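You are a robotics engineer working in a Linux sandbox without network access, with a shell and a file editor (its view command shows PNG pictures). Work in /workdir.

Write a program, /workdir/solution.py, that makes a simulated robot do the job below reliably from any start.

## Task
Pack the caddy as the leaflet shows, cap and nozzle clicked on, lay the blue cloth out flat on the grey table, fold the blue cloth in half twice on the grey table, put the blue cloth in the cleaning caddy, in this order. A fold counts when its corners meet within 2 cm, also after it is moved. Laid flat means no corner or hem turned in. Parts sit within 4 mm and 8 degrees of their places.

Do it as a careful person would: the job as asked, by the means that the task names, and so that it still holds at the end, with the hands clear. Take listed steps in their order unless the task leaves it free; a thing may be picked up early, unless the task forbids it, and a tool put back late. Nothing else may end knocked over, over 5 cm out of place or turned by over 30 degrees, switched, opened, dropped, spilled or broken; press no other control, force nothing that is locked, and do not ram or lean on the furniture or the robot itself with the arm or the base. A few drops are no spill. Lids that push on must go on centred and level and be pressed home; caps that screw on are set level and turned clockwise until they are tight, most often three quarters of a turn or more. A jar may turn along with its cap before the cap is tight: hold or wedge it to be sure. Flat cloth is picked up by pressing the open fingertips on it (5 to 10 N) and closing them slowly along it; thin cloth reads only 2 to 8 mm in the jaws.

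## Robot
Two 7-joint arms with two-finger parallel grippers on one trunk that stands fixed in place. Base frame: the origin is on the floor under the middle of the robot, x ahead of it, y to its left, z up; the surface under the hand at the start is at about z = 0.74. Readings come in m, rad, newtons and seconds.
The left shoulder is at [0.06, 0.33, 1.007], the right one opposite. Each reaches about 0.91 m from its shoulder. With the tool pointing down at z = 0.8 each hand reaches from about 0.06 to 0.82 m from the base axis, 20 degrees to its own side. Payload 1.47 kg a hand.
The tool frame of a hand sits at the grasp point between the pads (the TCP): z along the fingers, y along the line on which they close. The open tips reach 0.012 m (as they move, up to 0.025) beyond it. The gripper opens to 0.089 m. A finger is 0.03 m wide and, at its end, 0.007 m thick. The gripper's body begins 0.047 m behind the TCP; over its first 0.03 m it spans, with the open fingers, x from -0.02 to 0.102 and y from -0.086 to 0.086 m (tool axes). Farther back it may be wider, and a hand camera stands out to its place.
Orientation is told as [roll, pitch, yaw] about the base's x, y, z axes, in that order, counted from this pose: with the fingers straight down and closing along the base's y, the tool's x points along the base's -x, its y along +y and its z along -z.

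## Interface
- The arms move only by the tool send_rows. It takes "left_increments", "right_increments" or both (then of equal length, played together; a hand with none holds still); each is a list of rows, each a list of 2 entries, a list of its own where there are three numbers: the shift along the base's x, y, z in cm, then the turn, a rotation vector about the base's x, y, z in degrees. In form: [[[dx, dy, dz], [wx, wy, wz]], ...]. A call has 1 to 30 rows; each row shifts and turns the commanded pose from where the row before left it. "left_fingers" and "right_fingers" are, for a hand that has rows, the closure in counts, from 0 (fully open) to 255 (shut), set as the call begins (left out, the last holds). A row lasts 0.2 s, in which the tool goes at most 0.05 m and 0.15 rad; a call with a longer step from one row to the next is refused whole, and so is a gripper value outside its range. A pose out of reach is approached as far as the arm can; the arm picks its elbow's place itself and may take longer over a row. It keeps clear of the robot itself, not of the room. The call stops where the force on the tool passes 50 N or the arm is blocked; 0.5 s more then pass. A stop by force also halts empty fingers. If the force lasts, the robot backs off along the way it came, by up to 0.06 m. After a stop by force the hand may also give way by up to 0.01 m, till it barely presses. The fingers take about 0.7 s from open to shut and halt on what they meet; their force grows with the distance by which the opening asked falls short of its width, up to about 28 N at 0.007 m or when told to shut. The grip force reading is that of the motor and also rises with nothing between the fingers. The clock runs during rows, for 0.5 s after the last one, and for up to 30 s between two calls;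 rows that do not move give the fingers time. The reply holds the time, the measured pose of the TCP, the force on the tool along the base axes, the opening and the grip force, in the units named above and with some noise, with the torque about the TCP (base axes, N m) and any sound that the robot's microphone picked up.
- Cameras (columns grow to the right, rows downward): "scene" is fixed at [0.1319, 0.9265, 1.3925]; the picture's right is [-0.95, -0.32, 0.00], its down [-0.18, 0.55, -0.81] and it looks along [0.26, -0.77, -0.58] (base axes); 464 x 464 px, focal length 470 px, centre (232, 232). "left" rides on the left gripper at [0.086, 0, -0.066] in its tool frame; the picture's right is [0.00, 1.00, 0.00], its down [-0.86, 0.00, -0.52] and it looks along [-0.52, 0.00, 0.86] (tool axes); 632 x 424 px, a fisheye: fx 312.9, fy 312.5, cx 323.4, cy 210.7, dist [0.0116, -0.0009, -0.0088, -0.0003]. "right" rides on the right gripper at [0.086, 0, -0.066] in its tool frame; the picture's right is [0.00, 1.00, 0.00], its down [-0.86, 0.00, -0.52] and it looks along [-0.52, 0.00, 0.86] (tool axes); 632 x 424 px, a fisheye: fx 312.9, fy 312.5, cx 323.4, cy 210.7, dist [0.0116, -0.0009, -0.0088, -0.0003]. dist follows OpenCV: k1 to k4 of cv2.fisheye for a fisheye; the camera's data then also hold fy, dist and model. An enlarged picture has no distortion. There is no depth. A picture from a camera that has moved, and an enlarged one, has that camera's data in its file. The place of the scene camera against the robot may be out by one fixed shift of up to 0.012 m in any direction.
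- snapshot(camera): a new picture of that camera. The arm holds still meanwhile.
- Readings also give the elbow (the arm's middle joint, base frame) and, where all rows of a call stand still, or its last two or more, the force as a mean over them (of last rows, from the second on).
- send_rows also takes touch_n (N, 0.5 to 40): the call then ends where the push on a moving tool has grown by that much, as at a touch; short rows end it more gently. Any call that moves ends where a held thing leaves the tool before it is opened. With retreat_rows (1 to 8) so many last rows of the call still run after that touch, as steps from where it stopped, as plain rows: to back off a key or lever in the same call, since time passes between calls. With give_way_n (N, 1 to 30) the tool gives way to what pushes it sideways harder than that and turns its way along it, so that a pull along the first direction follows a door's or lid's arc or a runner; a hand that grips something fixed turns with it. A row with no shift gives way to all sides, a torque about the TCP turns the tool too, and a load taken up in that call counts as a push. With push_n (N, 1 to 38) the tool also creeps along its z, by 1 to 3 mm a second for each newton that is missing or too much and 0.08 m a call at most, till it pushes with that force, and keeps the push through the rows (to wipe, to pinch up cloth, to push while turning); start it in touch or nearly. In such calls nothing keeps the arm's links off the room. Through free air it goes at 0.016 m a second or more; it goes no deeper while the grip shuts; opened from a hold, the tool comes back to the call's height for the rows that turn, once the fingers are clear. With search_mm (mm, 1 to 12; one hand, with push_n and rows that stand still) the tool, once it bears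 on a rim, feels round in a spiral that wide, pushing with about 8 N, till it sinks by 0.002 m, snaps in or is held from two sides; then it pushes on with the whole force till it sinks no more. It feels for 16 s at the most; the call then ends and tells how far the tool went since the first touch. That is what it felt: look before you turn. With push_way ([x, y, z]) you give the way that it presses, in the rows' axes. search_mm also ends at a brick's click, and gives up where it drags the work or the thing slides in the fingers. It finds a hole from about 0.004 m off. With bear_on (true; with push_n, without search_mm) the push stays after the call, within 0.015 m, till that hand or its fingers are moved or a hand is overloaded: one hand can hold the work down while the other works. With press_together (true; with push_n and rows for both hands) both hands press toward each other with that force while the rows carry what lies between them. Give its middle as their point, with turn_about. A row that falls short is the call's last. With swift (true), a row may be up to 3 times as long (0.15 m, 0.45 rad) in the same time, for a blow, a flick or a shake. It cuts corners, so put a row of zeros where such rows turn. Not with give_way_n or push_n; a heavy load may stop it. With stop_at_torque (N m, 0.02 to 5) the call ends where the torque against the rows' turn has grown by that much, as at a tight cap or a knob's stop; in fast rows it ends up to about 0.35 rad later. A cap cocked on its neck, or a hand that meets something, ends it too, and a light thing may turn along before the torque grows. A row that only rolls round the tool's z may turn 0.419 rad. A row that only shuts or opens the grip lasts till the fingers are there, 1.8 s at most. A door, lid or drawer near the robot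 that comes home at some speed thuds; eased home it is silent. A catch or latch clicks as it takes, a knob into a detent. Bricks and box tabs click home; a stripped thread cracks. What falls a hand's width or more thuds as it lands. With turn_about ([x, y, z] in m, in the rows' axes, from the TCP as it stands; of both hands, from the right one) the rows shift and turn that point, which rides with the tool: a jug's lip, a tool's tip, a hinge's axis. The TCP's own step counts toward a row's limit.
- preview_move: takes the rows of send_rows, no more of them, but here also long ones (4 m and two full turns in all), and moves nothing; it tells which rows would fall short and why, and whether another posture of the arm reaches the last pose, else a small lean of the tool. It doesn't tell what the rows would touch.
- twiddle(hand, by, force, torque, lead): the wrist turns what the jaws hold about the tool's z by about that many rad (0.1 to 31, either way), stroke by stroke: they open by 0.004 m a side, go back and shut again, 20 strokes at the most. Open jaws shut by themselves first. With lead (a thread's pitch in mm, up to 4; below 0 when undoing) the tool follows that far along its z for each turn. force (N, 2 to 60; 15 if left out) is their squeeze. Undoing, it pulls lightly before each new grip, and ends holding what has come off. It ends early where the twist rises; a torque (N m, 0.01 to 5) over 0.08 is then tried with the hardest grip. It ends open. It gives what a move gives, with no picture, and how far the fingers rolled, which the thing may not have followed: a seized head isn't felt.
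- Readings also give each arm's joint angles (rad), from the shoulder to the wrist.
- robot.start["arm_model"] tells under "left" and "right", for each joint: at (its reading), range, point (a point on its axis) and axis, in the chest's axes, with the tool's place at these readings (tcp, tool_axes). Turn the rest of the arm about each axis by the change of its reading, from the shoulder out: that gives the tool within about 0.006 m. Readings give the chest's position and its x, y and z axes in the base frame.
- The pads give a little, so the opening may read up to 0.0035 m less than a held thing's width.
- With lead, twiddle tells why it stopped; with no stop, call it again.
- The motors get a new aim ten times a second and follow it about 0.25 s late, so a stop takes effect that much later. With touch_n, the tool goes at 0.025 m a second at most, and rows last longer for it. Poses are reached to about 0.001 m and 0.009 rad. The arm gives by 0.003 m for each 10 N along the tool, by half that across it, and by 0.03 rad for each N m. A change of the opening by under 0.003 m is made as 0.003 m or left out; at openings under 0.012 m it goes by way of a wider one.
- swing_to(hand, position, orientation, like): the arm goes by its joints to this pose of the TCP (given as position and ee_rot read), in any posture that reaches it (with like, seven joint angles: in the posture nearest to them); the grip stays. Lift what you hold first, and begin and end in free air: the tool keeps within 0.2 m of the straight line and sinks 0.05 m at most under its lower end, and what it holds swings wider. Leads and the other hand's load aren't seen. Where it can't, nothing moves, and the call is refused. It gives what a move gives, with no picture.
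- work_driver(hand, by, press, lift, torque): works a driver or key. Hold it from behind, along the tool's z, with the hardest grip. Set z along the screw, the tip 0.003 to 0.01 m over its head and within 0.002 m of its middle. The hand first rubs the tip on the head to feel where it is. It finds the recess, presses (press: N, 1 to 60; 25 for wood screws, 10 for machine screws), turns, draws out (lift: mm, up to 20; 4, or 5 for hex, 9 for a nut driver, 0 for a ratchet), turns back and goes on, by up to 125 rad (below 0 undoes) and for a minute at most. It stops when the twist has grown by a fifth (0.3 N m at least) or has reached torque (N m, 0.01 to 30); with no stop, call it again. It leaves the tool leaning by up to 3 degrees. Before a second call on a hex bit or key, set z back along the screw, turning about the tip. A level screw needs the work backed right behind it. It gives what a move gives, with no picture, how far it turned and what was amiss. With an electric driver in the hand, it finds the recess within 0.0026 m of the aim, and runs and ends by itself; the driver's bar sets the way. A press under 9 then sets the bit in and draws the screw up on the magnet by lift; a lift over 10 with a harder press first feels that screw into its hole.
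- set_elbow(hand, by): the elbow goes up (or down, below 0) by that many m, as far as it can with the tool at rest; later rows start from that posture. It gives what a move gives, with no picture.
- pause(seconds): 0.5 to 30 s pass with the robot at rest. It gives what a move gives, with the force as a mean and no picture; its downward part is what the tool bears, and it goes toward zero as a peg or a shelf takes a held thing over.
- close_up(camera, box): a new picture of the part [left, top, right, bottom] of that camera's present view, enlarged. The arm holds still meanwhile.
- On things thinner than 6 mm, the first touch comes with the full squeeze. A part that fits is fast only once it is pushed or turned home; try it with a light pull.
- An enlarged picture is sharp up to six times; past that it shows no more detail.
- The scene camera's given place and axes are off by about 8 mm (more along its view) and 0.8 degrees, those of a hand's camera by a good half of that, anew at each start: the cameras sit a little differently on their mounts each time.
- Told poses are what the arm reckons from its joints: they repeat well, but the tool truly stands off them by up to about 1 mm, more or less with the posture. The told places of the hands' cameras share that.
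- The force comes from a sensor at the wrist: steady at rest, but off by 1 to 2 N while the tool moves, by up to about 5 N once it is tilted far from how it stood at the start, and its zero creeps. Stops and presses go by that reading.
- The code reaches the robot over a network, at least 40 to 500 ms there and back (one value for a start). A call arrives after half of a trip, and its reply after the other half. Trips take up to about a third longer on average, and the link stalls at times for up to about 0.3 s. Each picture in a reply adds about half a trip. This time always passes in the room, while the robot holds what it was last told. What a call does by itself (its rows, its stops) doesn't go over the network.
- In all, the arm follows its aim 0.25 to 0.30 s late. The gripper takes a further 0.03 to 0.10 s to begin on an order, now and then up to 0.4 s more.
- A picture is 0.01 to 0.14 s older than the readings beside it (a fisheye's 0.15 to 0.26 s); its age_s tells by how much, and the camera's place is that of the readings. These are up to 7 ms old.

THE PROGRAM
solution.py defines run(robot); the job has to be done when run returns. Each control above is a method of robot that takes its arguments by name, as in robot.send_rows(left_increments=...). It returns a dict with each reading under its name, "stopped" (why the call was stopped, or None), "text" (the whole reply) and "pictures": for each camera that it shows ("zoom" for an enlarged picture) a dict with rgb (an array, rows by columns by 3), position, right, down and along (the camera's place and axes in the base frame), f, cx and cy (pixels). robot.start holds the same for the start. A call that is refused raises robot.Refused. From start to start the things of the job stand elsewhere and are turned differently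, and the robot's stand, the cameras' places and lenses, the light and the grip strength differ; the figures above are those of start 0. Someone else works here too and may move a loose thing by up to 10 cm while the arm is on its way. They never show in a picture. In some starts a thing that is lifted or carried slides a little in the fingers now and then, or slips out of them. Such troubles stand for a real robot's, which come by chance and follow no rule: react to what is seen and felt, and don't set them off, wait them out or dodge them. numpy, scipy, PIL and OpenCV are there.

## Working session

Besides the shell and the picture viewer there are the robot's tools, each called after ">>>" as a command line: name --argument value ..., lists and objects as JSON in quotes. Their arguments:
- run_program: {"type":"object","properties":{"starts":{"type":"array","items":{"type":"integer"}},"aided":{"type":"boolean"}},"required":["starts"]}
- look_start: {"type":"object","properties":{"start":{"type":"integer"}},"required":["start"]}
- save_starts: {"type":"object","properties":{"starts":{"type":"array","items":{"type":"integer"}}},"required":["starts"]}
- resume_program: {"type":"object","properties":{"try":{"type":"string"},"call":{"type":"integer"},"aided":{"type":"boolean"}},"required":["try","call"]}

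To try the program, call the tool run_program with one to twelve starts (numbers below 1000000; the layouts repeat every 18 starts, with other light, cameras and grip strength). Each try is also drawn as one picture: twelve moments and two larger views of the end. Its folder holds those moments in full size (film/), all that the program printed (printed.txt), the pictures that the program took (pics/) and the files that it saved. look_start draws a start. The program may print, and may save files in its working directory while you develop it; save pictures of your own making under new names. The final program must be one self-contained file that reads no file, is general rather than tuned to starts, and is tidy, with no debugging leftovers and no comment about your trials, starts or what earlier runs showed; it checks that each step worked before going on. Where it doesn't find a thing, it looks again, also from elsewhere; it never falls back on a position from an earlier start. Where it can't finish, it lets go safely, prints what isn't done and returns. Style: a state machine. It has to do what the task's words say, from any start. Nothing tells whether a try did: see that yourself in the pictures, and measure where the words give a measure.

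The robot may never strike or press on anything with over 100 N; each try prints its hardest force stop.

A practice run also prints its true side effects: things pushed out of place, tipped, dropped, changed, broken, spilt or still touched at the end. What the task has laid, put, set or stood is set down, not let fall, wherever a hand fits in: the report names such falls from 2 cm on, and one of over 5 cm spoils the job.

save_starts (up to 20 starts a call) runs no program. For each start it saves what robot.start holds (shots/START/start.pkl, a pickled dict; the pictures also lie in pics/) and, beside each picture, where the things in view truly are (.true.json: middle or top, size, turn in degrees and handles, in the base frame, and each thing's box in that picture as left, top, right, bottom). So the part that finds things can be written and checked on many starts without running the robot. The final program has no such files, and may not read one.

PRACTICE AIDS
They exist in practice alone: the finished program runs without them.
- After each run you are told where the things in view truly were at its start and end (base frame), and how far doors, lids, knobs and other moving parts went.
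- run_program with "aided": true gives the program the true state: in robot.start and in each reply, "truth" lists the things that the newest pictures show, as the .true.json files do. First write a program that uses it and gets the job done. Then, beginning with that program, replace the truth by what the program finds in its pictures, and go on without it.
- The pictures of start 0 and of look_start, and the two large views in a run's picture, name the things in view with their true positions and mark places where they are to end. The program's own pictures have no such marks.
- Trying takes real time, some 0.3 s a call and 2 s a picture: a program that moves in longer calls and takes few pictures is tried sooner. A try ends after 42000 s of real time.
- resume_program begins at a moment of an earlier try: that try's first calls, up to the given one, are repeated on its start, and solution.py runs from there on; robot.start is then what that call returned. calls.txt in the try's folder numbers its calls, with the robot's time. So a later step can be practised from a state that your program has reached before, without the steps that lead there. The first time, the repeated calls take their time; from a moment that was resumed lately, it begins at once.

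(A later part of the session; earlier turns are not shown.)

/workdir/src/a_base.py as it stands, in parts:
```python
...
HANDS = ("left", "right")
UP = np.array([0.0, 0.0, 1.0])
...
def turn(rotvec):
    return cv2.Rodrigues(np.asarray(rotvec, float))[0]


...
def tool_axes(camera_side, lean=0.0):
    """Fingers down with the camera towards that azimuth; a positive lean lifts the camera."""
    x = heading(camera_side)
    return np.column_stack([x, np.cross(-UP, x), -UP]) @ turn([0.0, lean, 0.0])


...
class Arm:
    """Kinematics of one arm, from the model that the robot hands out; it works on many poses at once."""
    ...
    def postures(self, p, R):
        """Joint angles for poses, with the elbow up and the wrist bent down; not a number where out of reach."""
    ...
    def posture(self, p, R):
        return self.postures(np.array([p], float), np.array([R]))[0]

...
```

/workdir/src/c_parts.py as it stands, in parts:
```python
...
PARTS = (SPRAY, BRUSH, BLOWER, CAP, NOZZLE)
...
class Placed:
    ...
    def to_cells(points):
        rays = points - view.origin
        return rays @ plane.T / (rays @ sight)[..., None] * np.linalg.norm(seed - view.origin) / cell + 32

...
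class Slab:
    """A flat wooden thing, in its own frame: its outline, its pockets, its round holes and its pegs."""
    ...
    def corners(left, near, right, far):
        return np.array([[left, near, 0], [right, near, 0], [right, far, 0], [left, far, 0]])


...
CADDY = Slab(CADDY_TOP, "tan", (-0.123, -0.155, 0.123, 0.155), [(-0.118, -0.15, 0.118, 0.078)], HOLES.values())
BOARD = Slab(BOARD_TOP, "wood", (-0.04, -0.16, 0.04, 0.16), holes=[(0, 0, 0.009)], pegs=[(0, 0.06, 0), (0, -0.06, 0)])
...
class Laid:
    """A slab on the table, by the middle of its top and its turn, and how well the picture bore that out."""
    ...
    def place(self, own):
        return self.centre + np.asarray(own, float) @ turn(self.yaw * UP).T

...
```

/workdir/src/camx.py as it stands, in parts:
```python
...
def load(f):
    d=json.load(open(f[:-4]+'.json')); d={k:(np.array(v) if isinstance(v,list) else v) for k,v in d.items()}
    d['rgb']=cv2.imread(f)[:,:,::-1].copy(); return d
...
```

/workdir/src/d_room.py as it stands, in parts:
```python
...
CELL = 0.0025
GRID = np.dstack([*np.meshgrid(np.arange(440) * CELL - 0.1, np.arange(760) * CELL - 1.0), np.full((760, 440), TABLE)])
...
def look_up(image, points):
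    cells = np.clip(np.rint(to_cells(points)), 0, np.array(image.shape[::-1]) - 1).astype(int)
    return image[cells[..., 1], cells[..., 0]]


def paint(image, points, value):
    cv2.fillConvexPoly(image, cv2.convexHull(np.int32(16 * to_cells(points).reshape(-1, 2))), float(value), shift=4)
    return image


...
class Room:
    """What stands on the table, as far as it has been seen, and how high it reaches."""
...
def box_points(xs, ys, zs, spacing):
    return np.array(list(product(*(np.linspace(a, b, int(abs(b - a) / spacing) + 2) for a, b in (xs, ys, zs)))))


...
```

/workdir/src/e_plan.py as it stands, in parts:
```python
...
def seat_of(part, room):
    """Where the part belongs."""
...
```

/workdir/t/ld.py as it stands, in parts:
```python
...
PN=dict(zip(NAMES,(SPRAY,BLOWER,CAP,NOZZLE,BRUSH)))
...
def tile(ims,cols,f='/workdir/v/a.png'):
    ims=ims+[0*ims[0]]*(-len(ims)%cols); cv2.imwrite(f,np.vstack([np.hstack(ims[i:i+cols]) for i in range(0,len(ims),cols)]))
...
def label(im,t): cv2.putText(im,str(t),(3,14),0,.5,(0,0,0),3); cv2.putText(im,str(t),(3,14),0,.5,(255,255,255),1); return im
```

View /workdir/v/a.png

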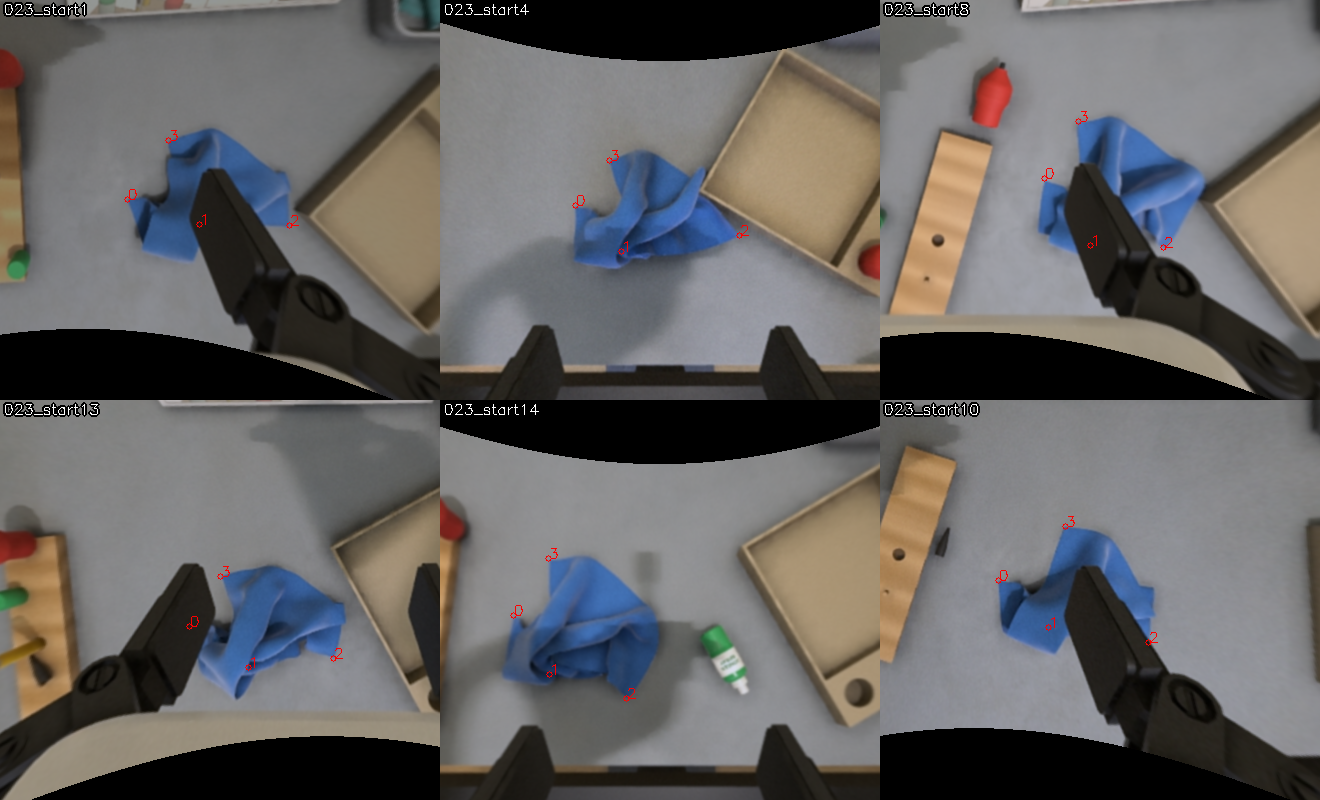

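```bash
cd /workdir; cat > t/free.py <<'E'
exec(open('/workdir/t/ld.py').read())
SH=np.array([[.06,.33,1],[.06,-.33,1]])
def truths(s):
    T={}
    for f in glob.glob(f'/workdir/shots/{s}/pics/*.true.json'):
        d=json.load(open(f)); d=d if isinstance(d,list) else d.get('things',d)
        for t in d:
            if isinstance(t,dict) and 'centre' in t: T[t['name']]=t
    return T
def room_of(st):
    room=Room(SH); L,room.cloth,P=pickle.load(open(f'/workdir/t/room{st}.pkl','rb')); room.slabs={s:Laid(s,*l) for s,l in zip((CADDY,BOARD),L)}
    for q in PARTS: room.parts[q]=seat_of(q,room); room.packed.add(q)
    return room
if __name__=='__main__':
  ims=[]
  for st in range(18):
    room=room_of(st); T=truths(st); im=np.zeros(GRID.shape[:2],np.float32)
    if st==0: print([(n,t['centre'],t['size'],t['yaw']) for n,t in T.items() if 'size' in t and n not in PN])
    for s,l in room.slabs.items(): paint(im,l.place(s.outline),1)
    for n,t in T.items():
        if 'size' in t and n not in PN and n not in('cleaning caddy','parts board') and t['centre'][2]>.74 and t['centre'][0]>.55 and max(t['size'][:2])<.7:
            paint(im,Laid(None,np.array(t['centre']),np.radians(t['yaw'])).place(Slab.corners(-t['size'][0]/2,-t['size'][1]/2,t['size'][0]/2,t['size'][1]/2)),1)
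    im[GRID[...,0]<.2]=1; im[GRID[...,0]>.8]=1; D_=CELL*cv2.distanceTransform(np.uint8(im==0),cv2.DIST_L2,5)
    sq=box_points((-.175,.175),(-.175,.175),(0,0),.025); sq=sq[np.abs(sq).max(1)>.17]; out=[]
    cs=np.array([(x,y,0) for x in np.arange(.38,.58,.005) for y in np.arange(-.2,.25,.005)])
    for yaw in range(-40,50,10):
        cl=look_up(D_,cs[:,None]+sq@turn(np.radians(yaw)*UP).T).min(1); k=(np.minimum(cl,.04)-.02*np.linalg.norm(cs-[.45,0,0],axis=1)).argmax(); out.append((min(cl[k],.04)-.0001*abs(yaw),cl[k],yaw,cs[k]))
    b=max(out,key=lambda o:o[0]); z=out[4]; print(st,'yaw0 cl %.0f at %s | best yaw %d cl %.0f at %s'%(1000*z[1],z[3][:2].round(2),b[2],1000*b[1],b[3][:2].round(2)))
    v=np.uint8(np.dstack([200-im*120]*3)); 
    for q in PARTS: cv2.circle(v,tuple(np.int32(to_cells(room.parts[q].centre))),8,(0,0,255),-1)
    v[room.cloth]=(255,170,120)
    cv2.polylines(v,[np.int32(to_cells(Laid(None,b[3],np.radians(b[2])).place(Slab.corners(-.175,-.175,.175,.175))))],True,(255,0,0),2)
    v=np.ascontiguousarray(v[140:620,100:380].transpose(1,0,2)[::-1,::-1]); ims.append(label(cv2.resize(v,None,fx=.75,fy=.75,interpolation=cv2.INTER_AREA),st))
  tile(ims,4)
E
python3 t/free.py
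```

```text
[('cleaning caddy', [0.472, -0.429, 0.755], [0.246, 0.31, 0.03], 90.0), ('parts board', [0.402, 0.252, 0.753], [0.08, 0.32, 0.027], -66.0)]
0 yaw0 cl 40 at [ 0.48 -0.05] | best yaw 0 cl 40 at [ 0.48 -0.05]
1 yaw0 cl 36 at [0.57 0.09] | best yaw 0 cl 36 at [0.57 0.09]
2 yaw0 cl 40 at [0.56 0.04] | best yaw 0 cl 40 at [0.56 0.04]
3 yaw0 cl 41 at [ 0.45 -0.04] | best yaw 0 cl 41 at [ 0.45 -0.04]
4 yaw0 cl 40 at [0.44 0.12] | best yaw 0 cl 40 at [0.44 0.12]
5 yaw0 cl 42 at [0.45 0.06] | best yaw 0 cl 42 at [0.45 0.06]
6 yaw0 cl 40 at [0.45 0.  ] | best yaw 0 cl 40 at [0.45 0.  ]
7 yaw0 cl 75 at [0.45 0.  ] | best yaw 0 cl 75 at [0.45 0.  ]
8 yaw0 cl 11 at [0.39 0.18] | best yaw 0 cl 11 at [0.39 0.18]
9 yaw0 cl 75 at [0.45 0.  ] | best yaw 0 cl 75 at [0.45 0.  ]
10 yaw0 cl 47 at [0.45 0.  ] | best yaw 0 cl 47 at [0.45 0.  ]
11 yaw0 cl 57 at [0.45 0.  ] | best yaw 0 cl 57 at [0.45 0.  ]
12 yaw0 cl 53 at [0.45 0.  ] | best yaw 0 cl 53 at [0.45 0.  ]
13 yaw0 cl 24 at [0.55 0.04] | best yaw 10 cl 29 at [0.44 0.03]
14 yaw0 cl 40 at [0.44 0.1 ] | best yaw 0 cl 40 at [0.44 0.1 ]
15 yaw0 cl 42 at [ 0.45 -0.02] | best yaw 0 cl 42 at [ 0.45 -0.02]
16 yaw0 cl 73 at [0.45 0.  ] | best yaw 0 cl 73 at [0.45 0.  ]
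17 yaw0 cl 48 at [0.45 0.  ] | best yaw 0 cl 48 at [0.45 0.  ]
```

View /workdir/v/a.png

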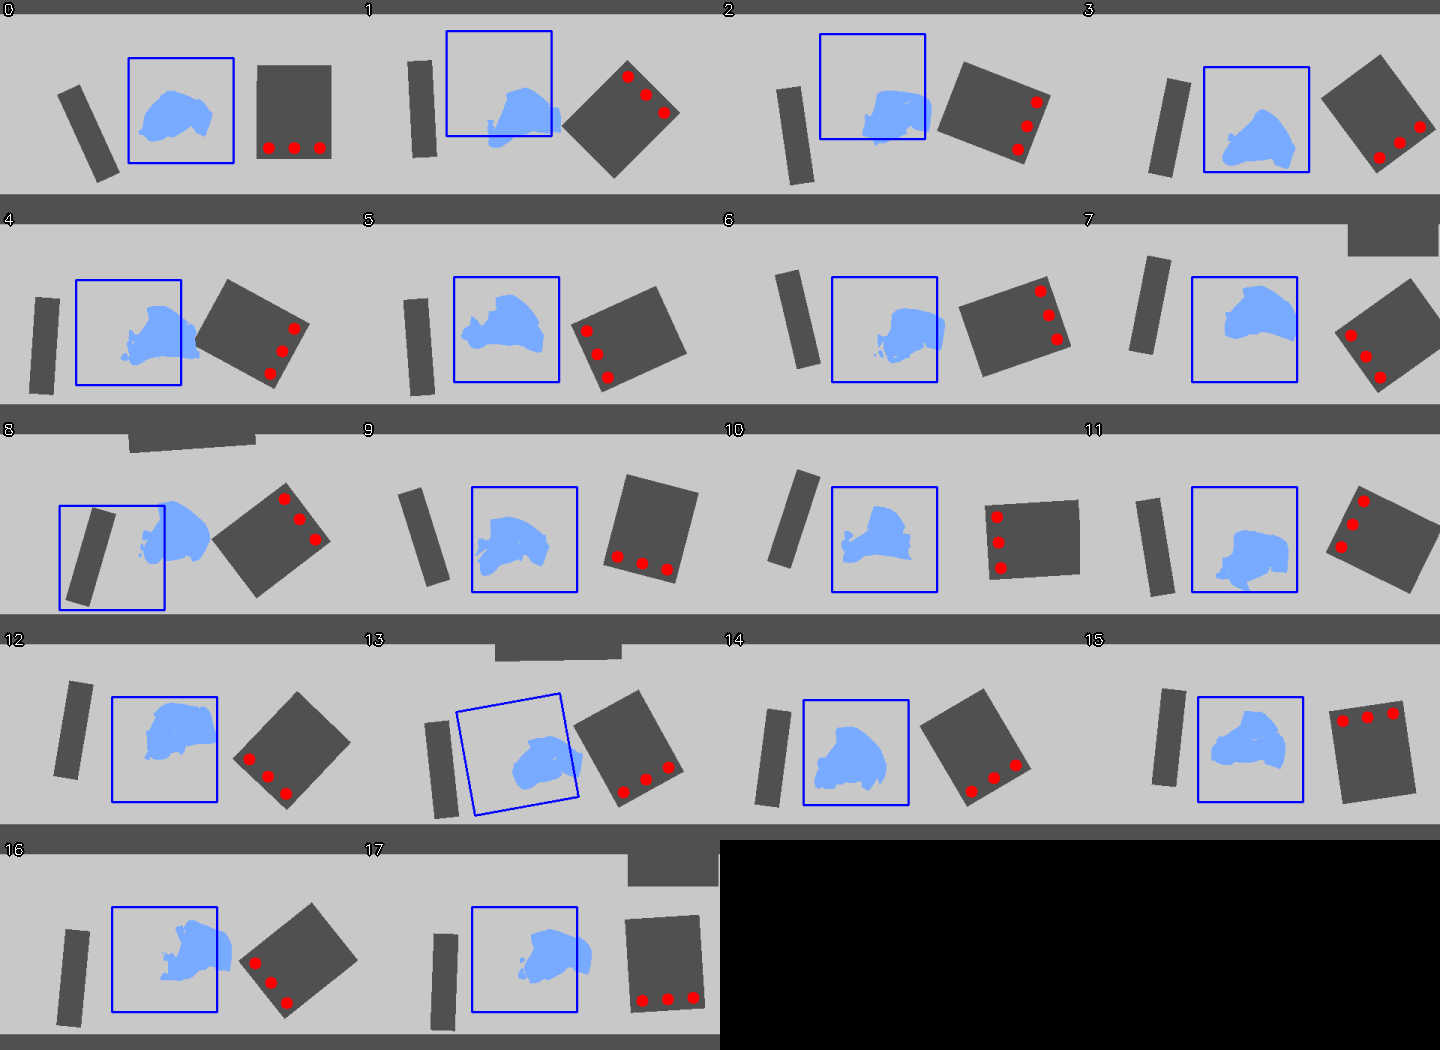

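```bash
cd /workdir; cat > t/j7.py <<'E'
exec(open('/workdir/t/ld.py').read())
S=pickle.load(open('/workdir/shots/0/start.pkl','rb')); A={h:Arm(S,h) for h in HANDS}
azs=np.arange(-180,180,30)
print('az   ',azs)
for h in HANDS:
    for p in((.3,.15),(.3,-.15),(.45,0),(.6,.15),(.6,-.15)):
        q=A[h].postures(np.array([[*p,.8]]*12),np.array([tool_axes(np.radians(a)) for a in azs])); print(h[0],p,np.degrees(q[:,6]).round(0),np.degrees(q[0,:6]).round(0))
for s in (1,2,3,20,36):
    S=pickle.load(open(f'/workdir/shots/{s}/start.pkl','rb')); print(s,[np.degrees(Arm(S,h).posture(np.array([.45,0,.8]),tool_axes(0))).round(0) for h in HANDS],S['chest position'])
E
python3 t/j7.py
```

```text
az    [-180 -150 -120  -90  -60  -30    0   30   60   90  120  150]
l (0.3, 0.15) [-143. -113.  -83.  -53.  -23.    7.   37.   67.   97.  127.  157. -173.] [ 37. -13.   0. 163.   0.  30.]
l (0.3, -0.15) [-117.  -87.  -57.  -27.    3.   33.   63.   93.  123.  153. -177. -147.] [ 63.  26.   0. 112.  -0.  42.]
l (0.45, 0) [-140. -110.  -80.  -50.  -20.   10.   40.   70.  100.  130.  160. -170.] [ 40.  21.   0. 119.  -0.  40.]
l (0.6, 0.15) [-162. -132. -102.  -72.  -42.  -12.   18.   48.   78.  108.  138.  168.] [ 18.  31.   0. 104.  -0.  45.]
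l (0.6, -0.15) [nan nan nan nan nan nan nan nan nan nan nan nan] [nan nan nan nan nan nan]
r (0.3, 0.15) [-117. -147. -177.  153.  123.   93.   63.   33.    3.  -27.  -57.  -87.] [ 63.  25.  -0. 112.   0.  42.]
r (0.3, -0.15) [-143. -173.  157.  127.   97.   67.   37.    7.  -23.  -53.  -83. -113.] [ 37. -13.  -0. 163.   0.  30.]
r (0.45, 0) [-140. -170.  160.  130.  100.   70.   40.   10.  -20.  -50.  -80. -110.] [ 40.  21.  -0. 119.   0.  40.]
r (0.6, 0.15) [nan nan nan nan nan nan nan nan nan nan nan nan] [nan nan nan nan nan nan]
r (0.6, -0.15) [-162.  168.  138.  108.   78.   48.   18.  -12.  -42.  -72. -102. -132.] [ 18.  31.  -0. 104.   0.  45.]
1 [array([ 40.,  22.,   0., 119.,  -0.,  40.,  40.]), array([ 40.,  21.,  -0., 119.,  -0.,  40.,  40.])] [0.0, 0.0001, 1.007]
2 [array([ 40.,  22.,   0., 119.,  -0.,  40.,  40.]), array([ 40.,  21.,  -0., 119.,   0.,  40.,  40.])] [-0.0002, -0.0001, 1.0068]
3 [array([ 40.,  21.,   0., 119.,  -0.,  40.,  40.]), array([ 40.,  21.,  -0., 119.,   0.,  40.,  40.])] [0.0002, -0.0001, 1.0069]
20 [array([ 40.,  22.,   0., 119.,  -0.,  40.,  40.]), array([ 40.,  22.,  -0., 119.,  -0.,  40.,  40.])] [-0.0001, -0.0001, 1.0072]
36 [array([ 40.,  22.,   0., 119.,  -0.,  40.,  40.]), array([ 40.,  21.,  -0., 119.,  -0.,  40.,  40.])] [-0.0001, -0.0001, 1.007]
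```

```bash
cd /workdir; for s in 9 27 45 16 34 52; do echo "== $s"; grep -E "^layout|miss1|REP|depth|STOP|Error|aim" runs/019_start$s/log.txt | grep -v "changed by as much" | cut -c1-170; done
```

```text
== 9
layout 9 ('A', 0.002, 0, (0.07, 0.014, 0))
aim [[-8, 1], [8, 15]]
miss1 [-1 -2  2] [ 14 -11   0]
   #21 send_rows STOP stopped in row 4 (right hand): the arm was blocked (hand on the other arm); the commanded pose is now the meas
depth 17 lat -8
REP held xy 354 3d 354 [[2, 175, 0], [-8, -168, 0], [6, -179, 0], [1, 173, 2]] at [492 -23 741] open 0.51 top 0.757
REP opened xy 354 3d 354 [[2, 175, 0], [-8, -168, 0], [6, -179, 0], [1, 173, 2]] at [492 -23 741] open 0.51 top 0.757
REP PASS1 xy 354 3d 354 [[2, 175, 0], [-8, -168, 0], [6, -179, 0], [1, 173, 2]] at [492 -23 741] open 0.51 top 0.757
REP FOLD2 xy 354 3d 354 [[2, 175, 0], [-8, -168, 0], [6, -179, 0], [1, 173, 2]] at [492 -23 741] open 0.51 top 0.757
== 27
layout 9 ('B', 0.002, 0, (0.08, 0.02, 0))
aim [[-8, 3], [9, 13]]
miss1 [-1 -3  2] [ 12 -13   0]
depth 41 lat -14
REP held xy 76 3d 88 [[0, 34, 36], [-6, -28, 0], [6, -41, 0], [-1, 35, 43]] at [ 482 -160  741] open 0.26 top 0.798
REP opened xy 19 3d 23 [[3, 7, 12], [-8, 1, 0], [5, -12, 0], [1, 4, 11]] at [ 484 -189  741] open 0.26 top 0.767
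REP PASS1 xy 19 3d 23 [[3, 7, 12], [-8, 1, 0], [5, -12, 0], [1, 4, 11]] at [ 484 -189  741] open 0.26 top 0.767
REP PASS2 xy 19 3d 23 [[3, 7, 12], [-8, 1, 0], [5, -12, 0], [1, 4, 11]] at [ 484 -189  741] open 0.26 top 0.767
REP FOLD2 xy 19 3d 23 [[3, 7, 12], [-8, 1, 0], [5, -12, 0], [1, 4, 11]] at [ 484 -189  741] open 0.26 top 0.767
REP pinched xy 16 3d 34 [[-2, 3, 34], [-4, 3, 0], [8, -8, 7], [-2, 3, 21]] at [ 483 -184  741] open 0.22 top 0.782
REP up xy 16 3d 34 [[-2, 3, 34], [-4, 2, 0], [8, -8, 7], [-2, 3, 21]] at [ 395 -101 1011] open 0.13 top 1.049
REP in xy 16 3d 34 [[-1, 3, 34], [-3, 4, 0], [5, -10, 7], [-2, 3, 21]] at [ 583 -543  773] open 0.21 top 0.812
REP END xy 22 3d 22 [[-1, 0, 18], [4, 11, 0], [-1, -10, 1], [-2, 1, 12]] at [ 609 -533  746] open 0.24 top 0.779
REP ENDPAT xy 23 3d 23 [[-1, 0, 16], [4, 11, 0], [-1, -11, 1], [-3, 0, 11]] at [ 609 -533  746] open 0.24 top 0.779
== 45
layout 9 ('C', 0.003, 0, (0.085, 0.024, 0.008))
aim [[-7, 3], [8, 12]]
miss1 [-1 -4  3] [  8 -13   0]
   #21 send_rows STOP stopped in row 4 (left hand): the arm was blocked (hand on the other arm); the commanded pose is now the measu
depth 15 lat -8
REP held xy 355 3d 355 [[4, 175, 0], [-7, -167, 0], [1, -180, 0], [3, 171, 3]] at [491 -25 741] open 0.51 top 0.753
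REP PASS1 xy 355 3d 355 [[4, 175, 0], [-7, -167, 0], [1, -180, 0], [3, 171, 3]] at [491 -25 741] open 0.51 top 0.753
REP PASS2 xy 355 3d 355 [[4, 175, 0], [-7, -167, 0], [1, -180, 0], [3, 171, 3]] at [491 -25 741] open 0.51 top 0.753
REP FOLD2 xy 355 3d 355 [[4, 175, 0], [-7, -167, 0], [1, -180, 0], [3, 171, 3]] at [491 -25 741] open 0.51 top 0.753
== 16
layout 16 ('A', 0.005, 0, (0.08, 0.02, 0.008))
aim [[-9, 5], [9, 12]]
miss1 [-2 -5  2] [ 11 -10  -1]
depth 42 lat -14
REP held xy 53 3d 55 [[1, 24, 11], [-5, -19, 1], [6, -28, 0], [-2, 24, 17]] at [ 497 -171  741] open 0.27 top 0.772
REP opened xy 16 3d 23 [[0, 6, 18], [-6, 0, 0], [6, -9, 1], [-1, 4, 18]] at [ 498 -190  741] open 0.27 top 0.765
REP PASS1 xy 15 3d 16 [[-2, 0, 13], [-5, 4, 0], [7, -5, 1], [0, 2, 10]] at [ 499 -194  741] open 0.26 top 0.76
REP FOLD2 xy 15 3d 16 [[-2, 0, 13], [-5, 4, 0], [7, -5, 1], [0, 2, 10]] at [ 499 -194  741] open 0.26 top 0.76
REP pinched xy 14 3d 24 [[-5, -1, 23], [-1, 4, 0], [8, -5, 14], [0, 2, 20]] at [ 497 -189  741] open 0.22 top 0.784
REP up xy 15 3d 28 [[-6, -1, 27], [-2, 6, 0], [7, -6, 18], [-1, 1, 24]] at [ 410 -103 1009] open 0.1 top 1.049
REP in xy 17 3d 31 [[0, 4, 31], [3, 7, 0], [-1, -10, 20], [-1, 0, 25]] at [ 457 -600  769] open 0.19 top 0.813
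REP END xy 17 3d 29 [[-4, -1, 25], [11, 5, 0], [-3, -6, 1], [-5, 1, 11]] at [ 450 -606  746] open 0.21 top 0.794
REP ENDPAT xy 19 3d 19 [[-2, 1, 4], [11, 4, 0], [-5, -6, 3], [-5, 2, 4]] at [ 448 -606  746] open 0.21 top 0.787
== 34
layout 16 ('B', 0.005, 0, (0.085, 0.024, 0))
aim [[-8, 8], [9, 9]]
miss1 [-3 -6  2] [10 -9 -1]
   #21 send_rows STOP stopped in row 3 (right hand): the arm was blocked (hand on the other arm); the commanded pose is now the meas
depth 16 lat -9
REP held xy 354 3d 354 [[-1, 176, 0], [-2, -169, 1], [8, -178, 0], [-4, 170, 2]] at [487 -20 741] open 0.5 top 0.754
REP opened xy 354 3d 354 [[-1, 176, 0], [-2, -169, 1], [8, -178, 0], [-4, 170, 2]] at [487 -20 741] open 0.5 top 0.754
REP PASS1 xy 354 3d 354 [[-1, 176, 0], [-2, -169, 1], [8, -178, 0], [-4, 170, 2]] at [487 -20 741] open 0.5 top 0.754
REP PASS2 xy 354 3d 354 [[-1, 176, 0], [-2, -169, 1], [8, -178, 0], [-4, 170, 2]] at [487 -20 741] open 0.5 top 0.754
REP FOLD2 xy 354 3d 354 [[-1, 176, 0], [-2, -169, 1], [8, -178, 0], [-4, 170, 2]] at [487 -20 741] open 0.5 top 0.754
== 52
layout 16 ('C', 0.006, 0, (0.07, 0.014, 0.008))
aim [[-6, 12], [7, 1]]
miss1 [ -6 -10   2] [ 8 -5 -1]
depth 37 lat -17
REP held xy 64 3d 92 [[3, 28, 34], [-1, -27, 1], [6, -32, 0], [-8, 30, 67]] at [ 485 -155  741] open 0.26 top 0.808
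REP PASS1 xy 10 3d 15 [[2, 2, 14], [-4, 4, 0], [5, -2, 1], [-4, -4, 10]] at [ 488 -186  741] open 0.26 top 0.763
REP PASS2 xy 10 3d 15 [[2, 2, 14], [-4, 4, 0], [5, -2, 1], [-4, -4, 10]] at [ 488 -186  741] open 0.26 top 0.763
REP FOLD2 xy 10 3d 15 [[2, 2, 14], [-4, 4, 0], [5, -2, 1], [-4, -4, 10]] at [ 488 -186  741] open 0.26 top 0.763
REP pinched xy 10 3d 27 [[0, 1, 27], [-4, 3, 0], [5, -2, 5], [-2, -2, 16]] at [ 490 -184  741] open 0.22 top 0.774
REP up xy 11 3d 29 [[1, 1, 28], [-4, 3, 0], [5, -3, 6], [-1, -3, 17]] at [ 401 -102 1012] open 0.12 top 1.045
REP in xy 8 3d 30 [[2, 0, 30], [1, 5, 0], [1, -3, 1], [-3, 0, 17]] at [ 454 -604  775] open 0.21 top 0.807
REP END xy 13 3d 31 [[4, -4, 29], [5, 8, 0], [-4, -2, 5], [-5, 0, 17]] at [ 466 -608  746] open 0.23 top 0.788
REP ENDPAT xy 15 3d 15 [[5, -2, 3], [6, 7, 0], [-6, -2, 0], [-4, -2, 2]] at [ 468 -611  746] open 0.24 top 0.779
```

```bash
cd /workdir; for r in runs/019_start* runs/016_start*; do echo "$r $(grep -E ' shut | up \|| over \|| lifted | stretched ' $r/log.txt | sed -E 's/.* (shut|up|over|lifted|stretched) \|/\1/; s/[lr] \[[^]]*\] F\[[^]]*\] gap 0\.0*//g; s/ gf [0-9]+//g; s/ +/ /g' | tr '\n' ';' | cut -c1-150)"; done; grep -h "stretched" runs/019_start{9,16,7,10}/log.txt | cut -c1-200; grep -h -E "^sides" runs/019_*/log.txt | head -12 | tr '\n' ' '
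```

```text
runs/019_start10 shut 48 | 23;lifted 23 | 23;stretched 23 | 23;shut 23 | 23;over 23 | 23;shut 81 | 68;over 75 | 68;shut 60;up 60;
runs/019_start16 shut 48 | 43;lifted 24 | 32;stretched 24 | 24;shut 24 | 24;over 24 | 24;shut 79 | 72;over 72 | 72;shut 84;up 79;
runs/019_start25 shut 24 | 24;lifted 24 | 24;stretched 24 | 24;shut 24 | 24;over 24 | 24;shut 89 | 72;over 84 | 72;shut 65;up 65;
runs/019_start27 shut 32 | 32;lifted 29 | 29;stretched 29 | 29;shut 23 | 23;over 23 | 23;shut 65 | 68;over 59 | 68;shut 52;up 52;
runs/019_start28 shut 32 | 23;lifted 29 | 23;stretched 29 | 23;shut 23 | 23;over 23 | 23;shut 76 | 79;over 72 | 79;shut 68;up 59;
runs/019_start34 shut 29 | 32;lifted 29 | 29;stretched 29 | 29;shut 25 | 25;over 25 | 25;shut | ;over | ;
runs/019_start43 shut 25 | 25;lifted 25 | 25;stretched 25 | 25;shut 25 | 25;over 25 | 25;shut 121 | 68;over 121 | 68;
runs/019_start45 shut 27 | 32;lifted 27 | 27;stretched 27 | 27;shut 25 | 25;over 25 | 25;shut | ;over | ;
runs/019_start46 shut 29 | 24;lifted 24 | 24;stretched 24 | 24;shut 24 | 24;over 24 | 24;shut 83 | 77;over 56 | 77;shut 64;up 67;
runs/019_start52 shut 24 | 24;lifted 24 | 24;stretched 24 | 24;shut 24 | 71;over 24 | 28;shut 43 | 69;over 41 | 69;shut 69;up 69;
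runs/019_start7 shut 25 | 25;lifted 25 | 25;stretched 25 | 25;shut 25 | 25;over 25 | 25;shut 127 | 84;over 127 | 84;
runs/019_start9 shut 29 | 29;lifted 29 | 29;stretched 29 | 29;shut 25 | 25;over 25 | 25;shut | ;over | ;
runs/016_start12 shut 29 | 24;lifted 29 | 24;stretched 29 | 24;shut 24 | 24;over 24 | 24;shut 77 | 79;over 24 | 79;shut ;up ;
runs/016_start15 shut 29 | 29;lifted 29 | 26;stretched 29 | 29;shut 26 | 29;over 26 | 29;shut 29 | 64;over 29 | 35;
runs/016_start16 shut 24 | 32;lifted 24 | 32;stretched 24 | 29;shut 29 | 24;over 29 | 24;shut 48 | 67;over 36 | 29;
runs/016_start27 shut 36 | 23;lifted 32 | 23;stretched 32 | 23;shut 23 | 23;over 23 | 23;shut 59 | 40;over 49 | 36;shut 59;up 43;
runs/016_start30 shut 43 | 23;lifted 29 | 23;stretched 29 | 23;shut 23 | 23;over 23 | 23;shut 76 | 173;over 40 | 173;
runs/016_start33 shut 32 | 27;lifted 32 | 25;stretched 27 | 25;shut 25 | 25;over 25 | 25;shut 85 | 132;over 85 | 127;
runs/016_start34 shut 29 | 36;lifted 29 | 29;stretched 29 | 29;shut 25 | 25;over 25 | 25;shut 76 | 127;over 65 | 127;
runs/016_start45 shut 27 | 32;lifted 27 | 27;stretched 27 | 27;shut 25 | 25;over 25 | 25;shut 53 | 73;over 47 | 65;shut 20;up 20;
runs/016_start48 shut 29 | 24;lifted 24 | 24;stretched 24 | 24;shut 72 | 24;over 24 | 24;shut 67 | 43;over 65 | 43;
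runs/016_start51 shut 72 | 27;lifted 27 | 24;stretched 27 | 24;shut 24 | 27;over 24 | 27;shut 72 | 36;over 68 | 36;
runs/016_start52 shut 48 | 24;lifted 24 | 24;stretched 24 | 24;shut 24 | 24;over 24 | 24;shut 88 | 127;over 80 | 127;
runs/016_start9 shut 43 | 36;lifted 25 | 29;stretched 25 | 29;shut 25 | 25;over 25 | 25;shut 36 | 43;over 25 | 43;
#8 t=24.9 real=276 stretched | l [0.3392, 0.1355, 1.1187] F[-0.1, -1.3, -0.3] gap 0.0029 gf 8 | r [0.3395, -0.1957, 1.1197] F[0.1, 1.5, -0.3] gap 0.0029 gf 9
   #33 send_rows TEXT left hand out of reach, approached as far as the arm can: row 2 (row 2: the arm is stretched; short by 0.021 m and 0.0 rad) | hardest press of base, trunk or arm so far: 51 N
#8 t=25.1 real=233 stretched | l [0.3405, 0.1292, 1.1166] F[0.0, -0.8, 0.0] gap 0.0024 gf 28 | r [0.3391, -0.1891, 1.1177] F[-0.3, 1.0, 0.2] gap 0.0024 gf 28
#8 t=23.4 real=211 stretched | l [0.3402, 0.1015, 1.1184] F[0.1, -1.8, -0.2] gap 0.0025 gf 28 | r [0.3396, -0.2201, 1.1185] F[0.1, 1.6, 0.0] gap 0.0025 gf 28
#8 t=26.6 real=285 stretched | l [0.3394, 0.0606, 1.1184] F[0.0, -1.9, -0.1] gap 0.0023 gf 28 | r [0.3394, -0.261, 1.1185] F[0.2, 1.8, 0.1] gap 0.0023 gf 28
sides [0.342, 0.349, 0.352, 0.354] sides [0.344, 0.346, 0.351, 0.354] sides [0.342, 0.347, 0.349, 0.352] sides [0.342, 0.347, 0.353, 0.355] sides [0.342, 0.348, 0.353, 0.354] sides [0.344, 0.348, 0.346, 0.352] sides [0.341, 0.347, 0.351, 0.353] sides [0.341, 0.346, 0.35, 0.355] sides [0.346, 0.349, 0.347, 0.354] sides [0.346, 0.331, 0.335, 0.352] sides [0.341, 0.348, 0.35, 0.353] sides [0.341, 0.348, 0.355, 0.354] 
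```

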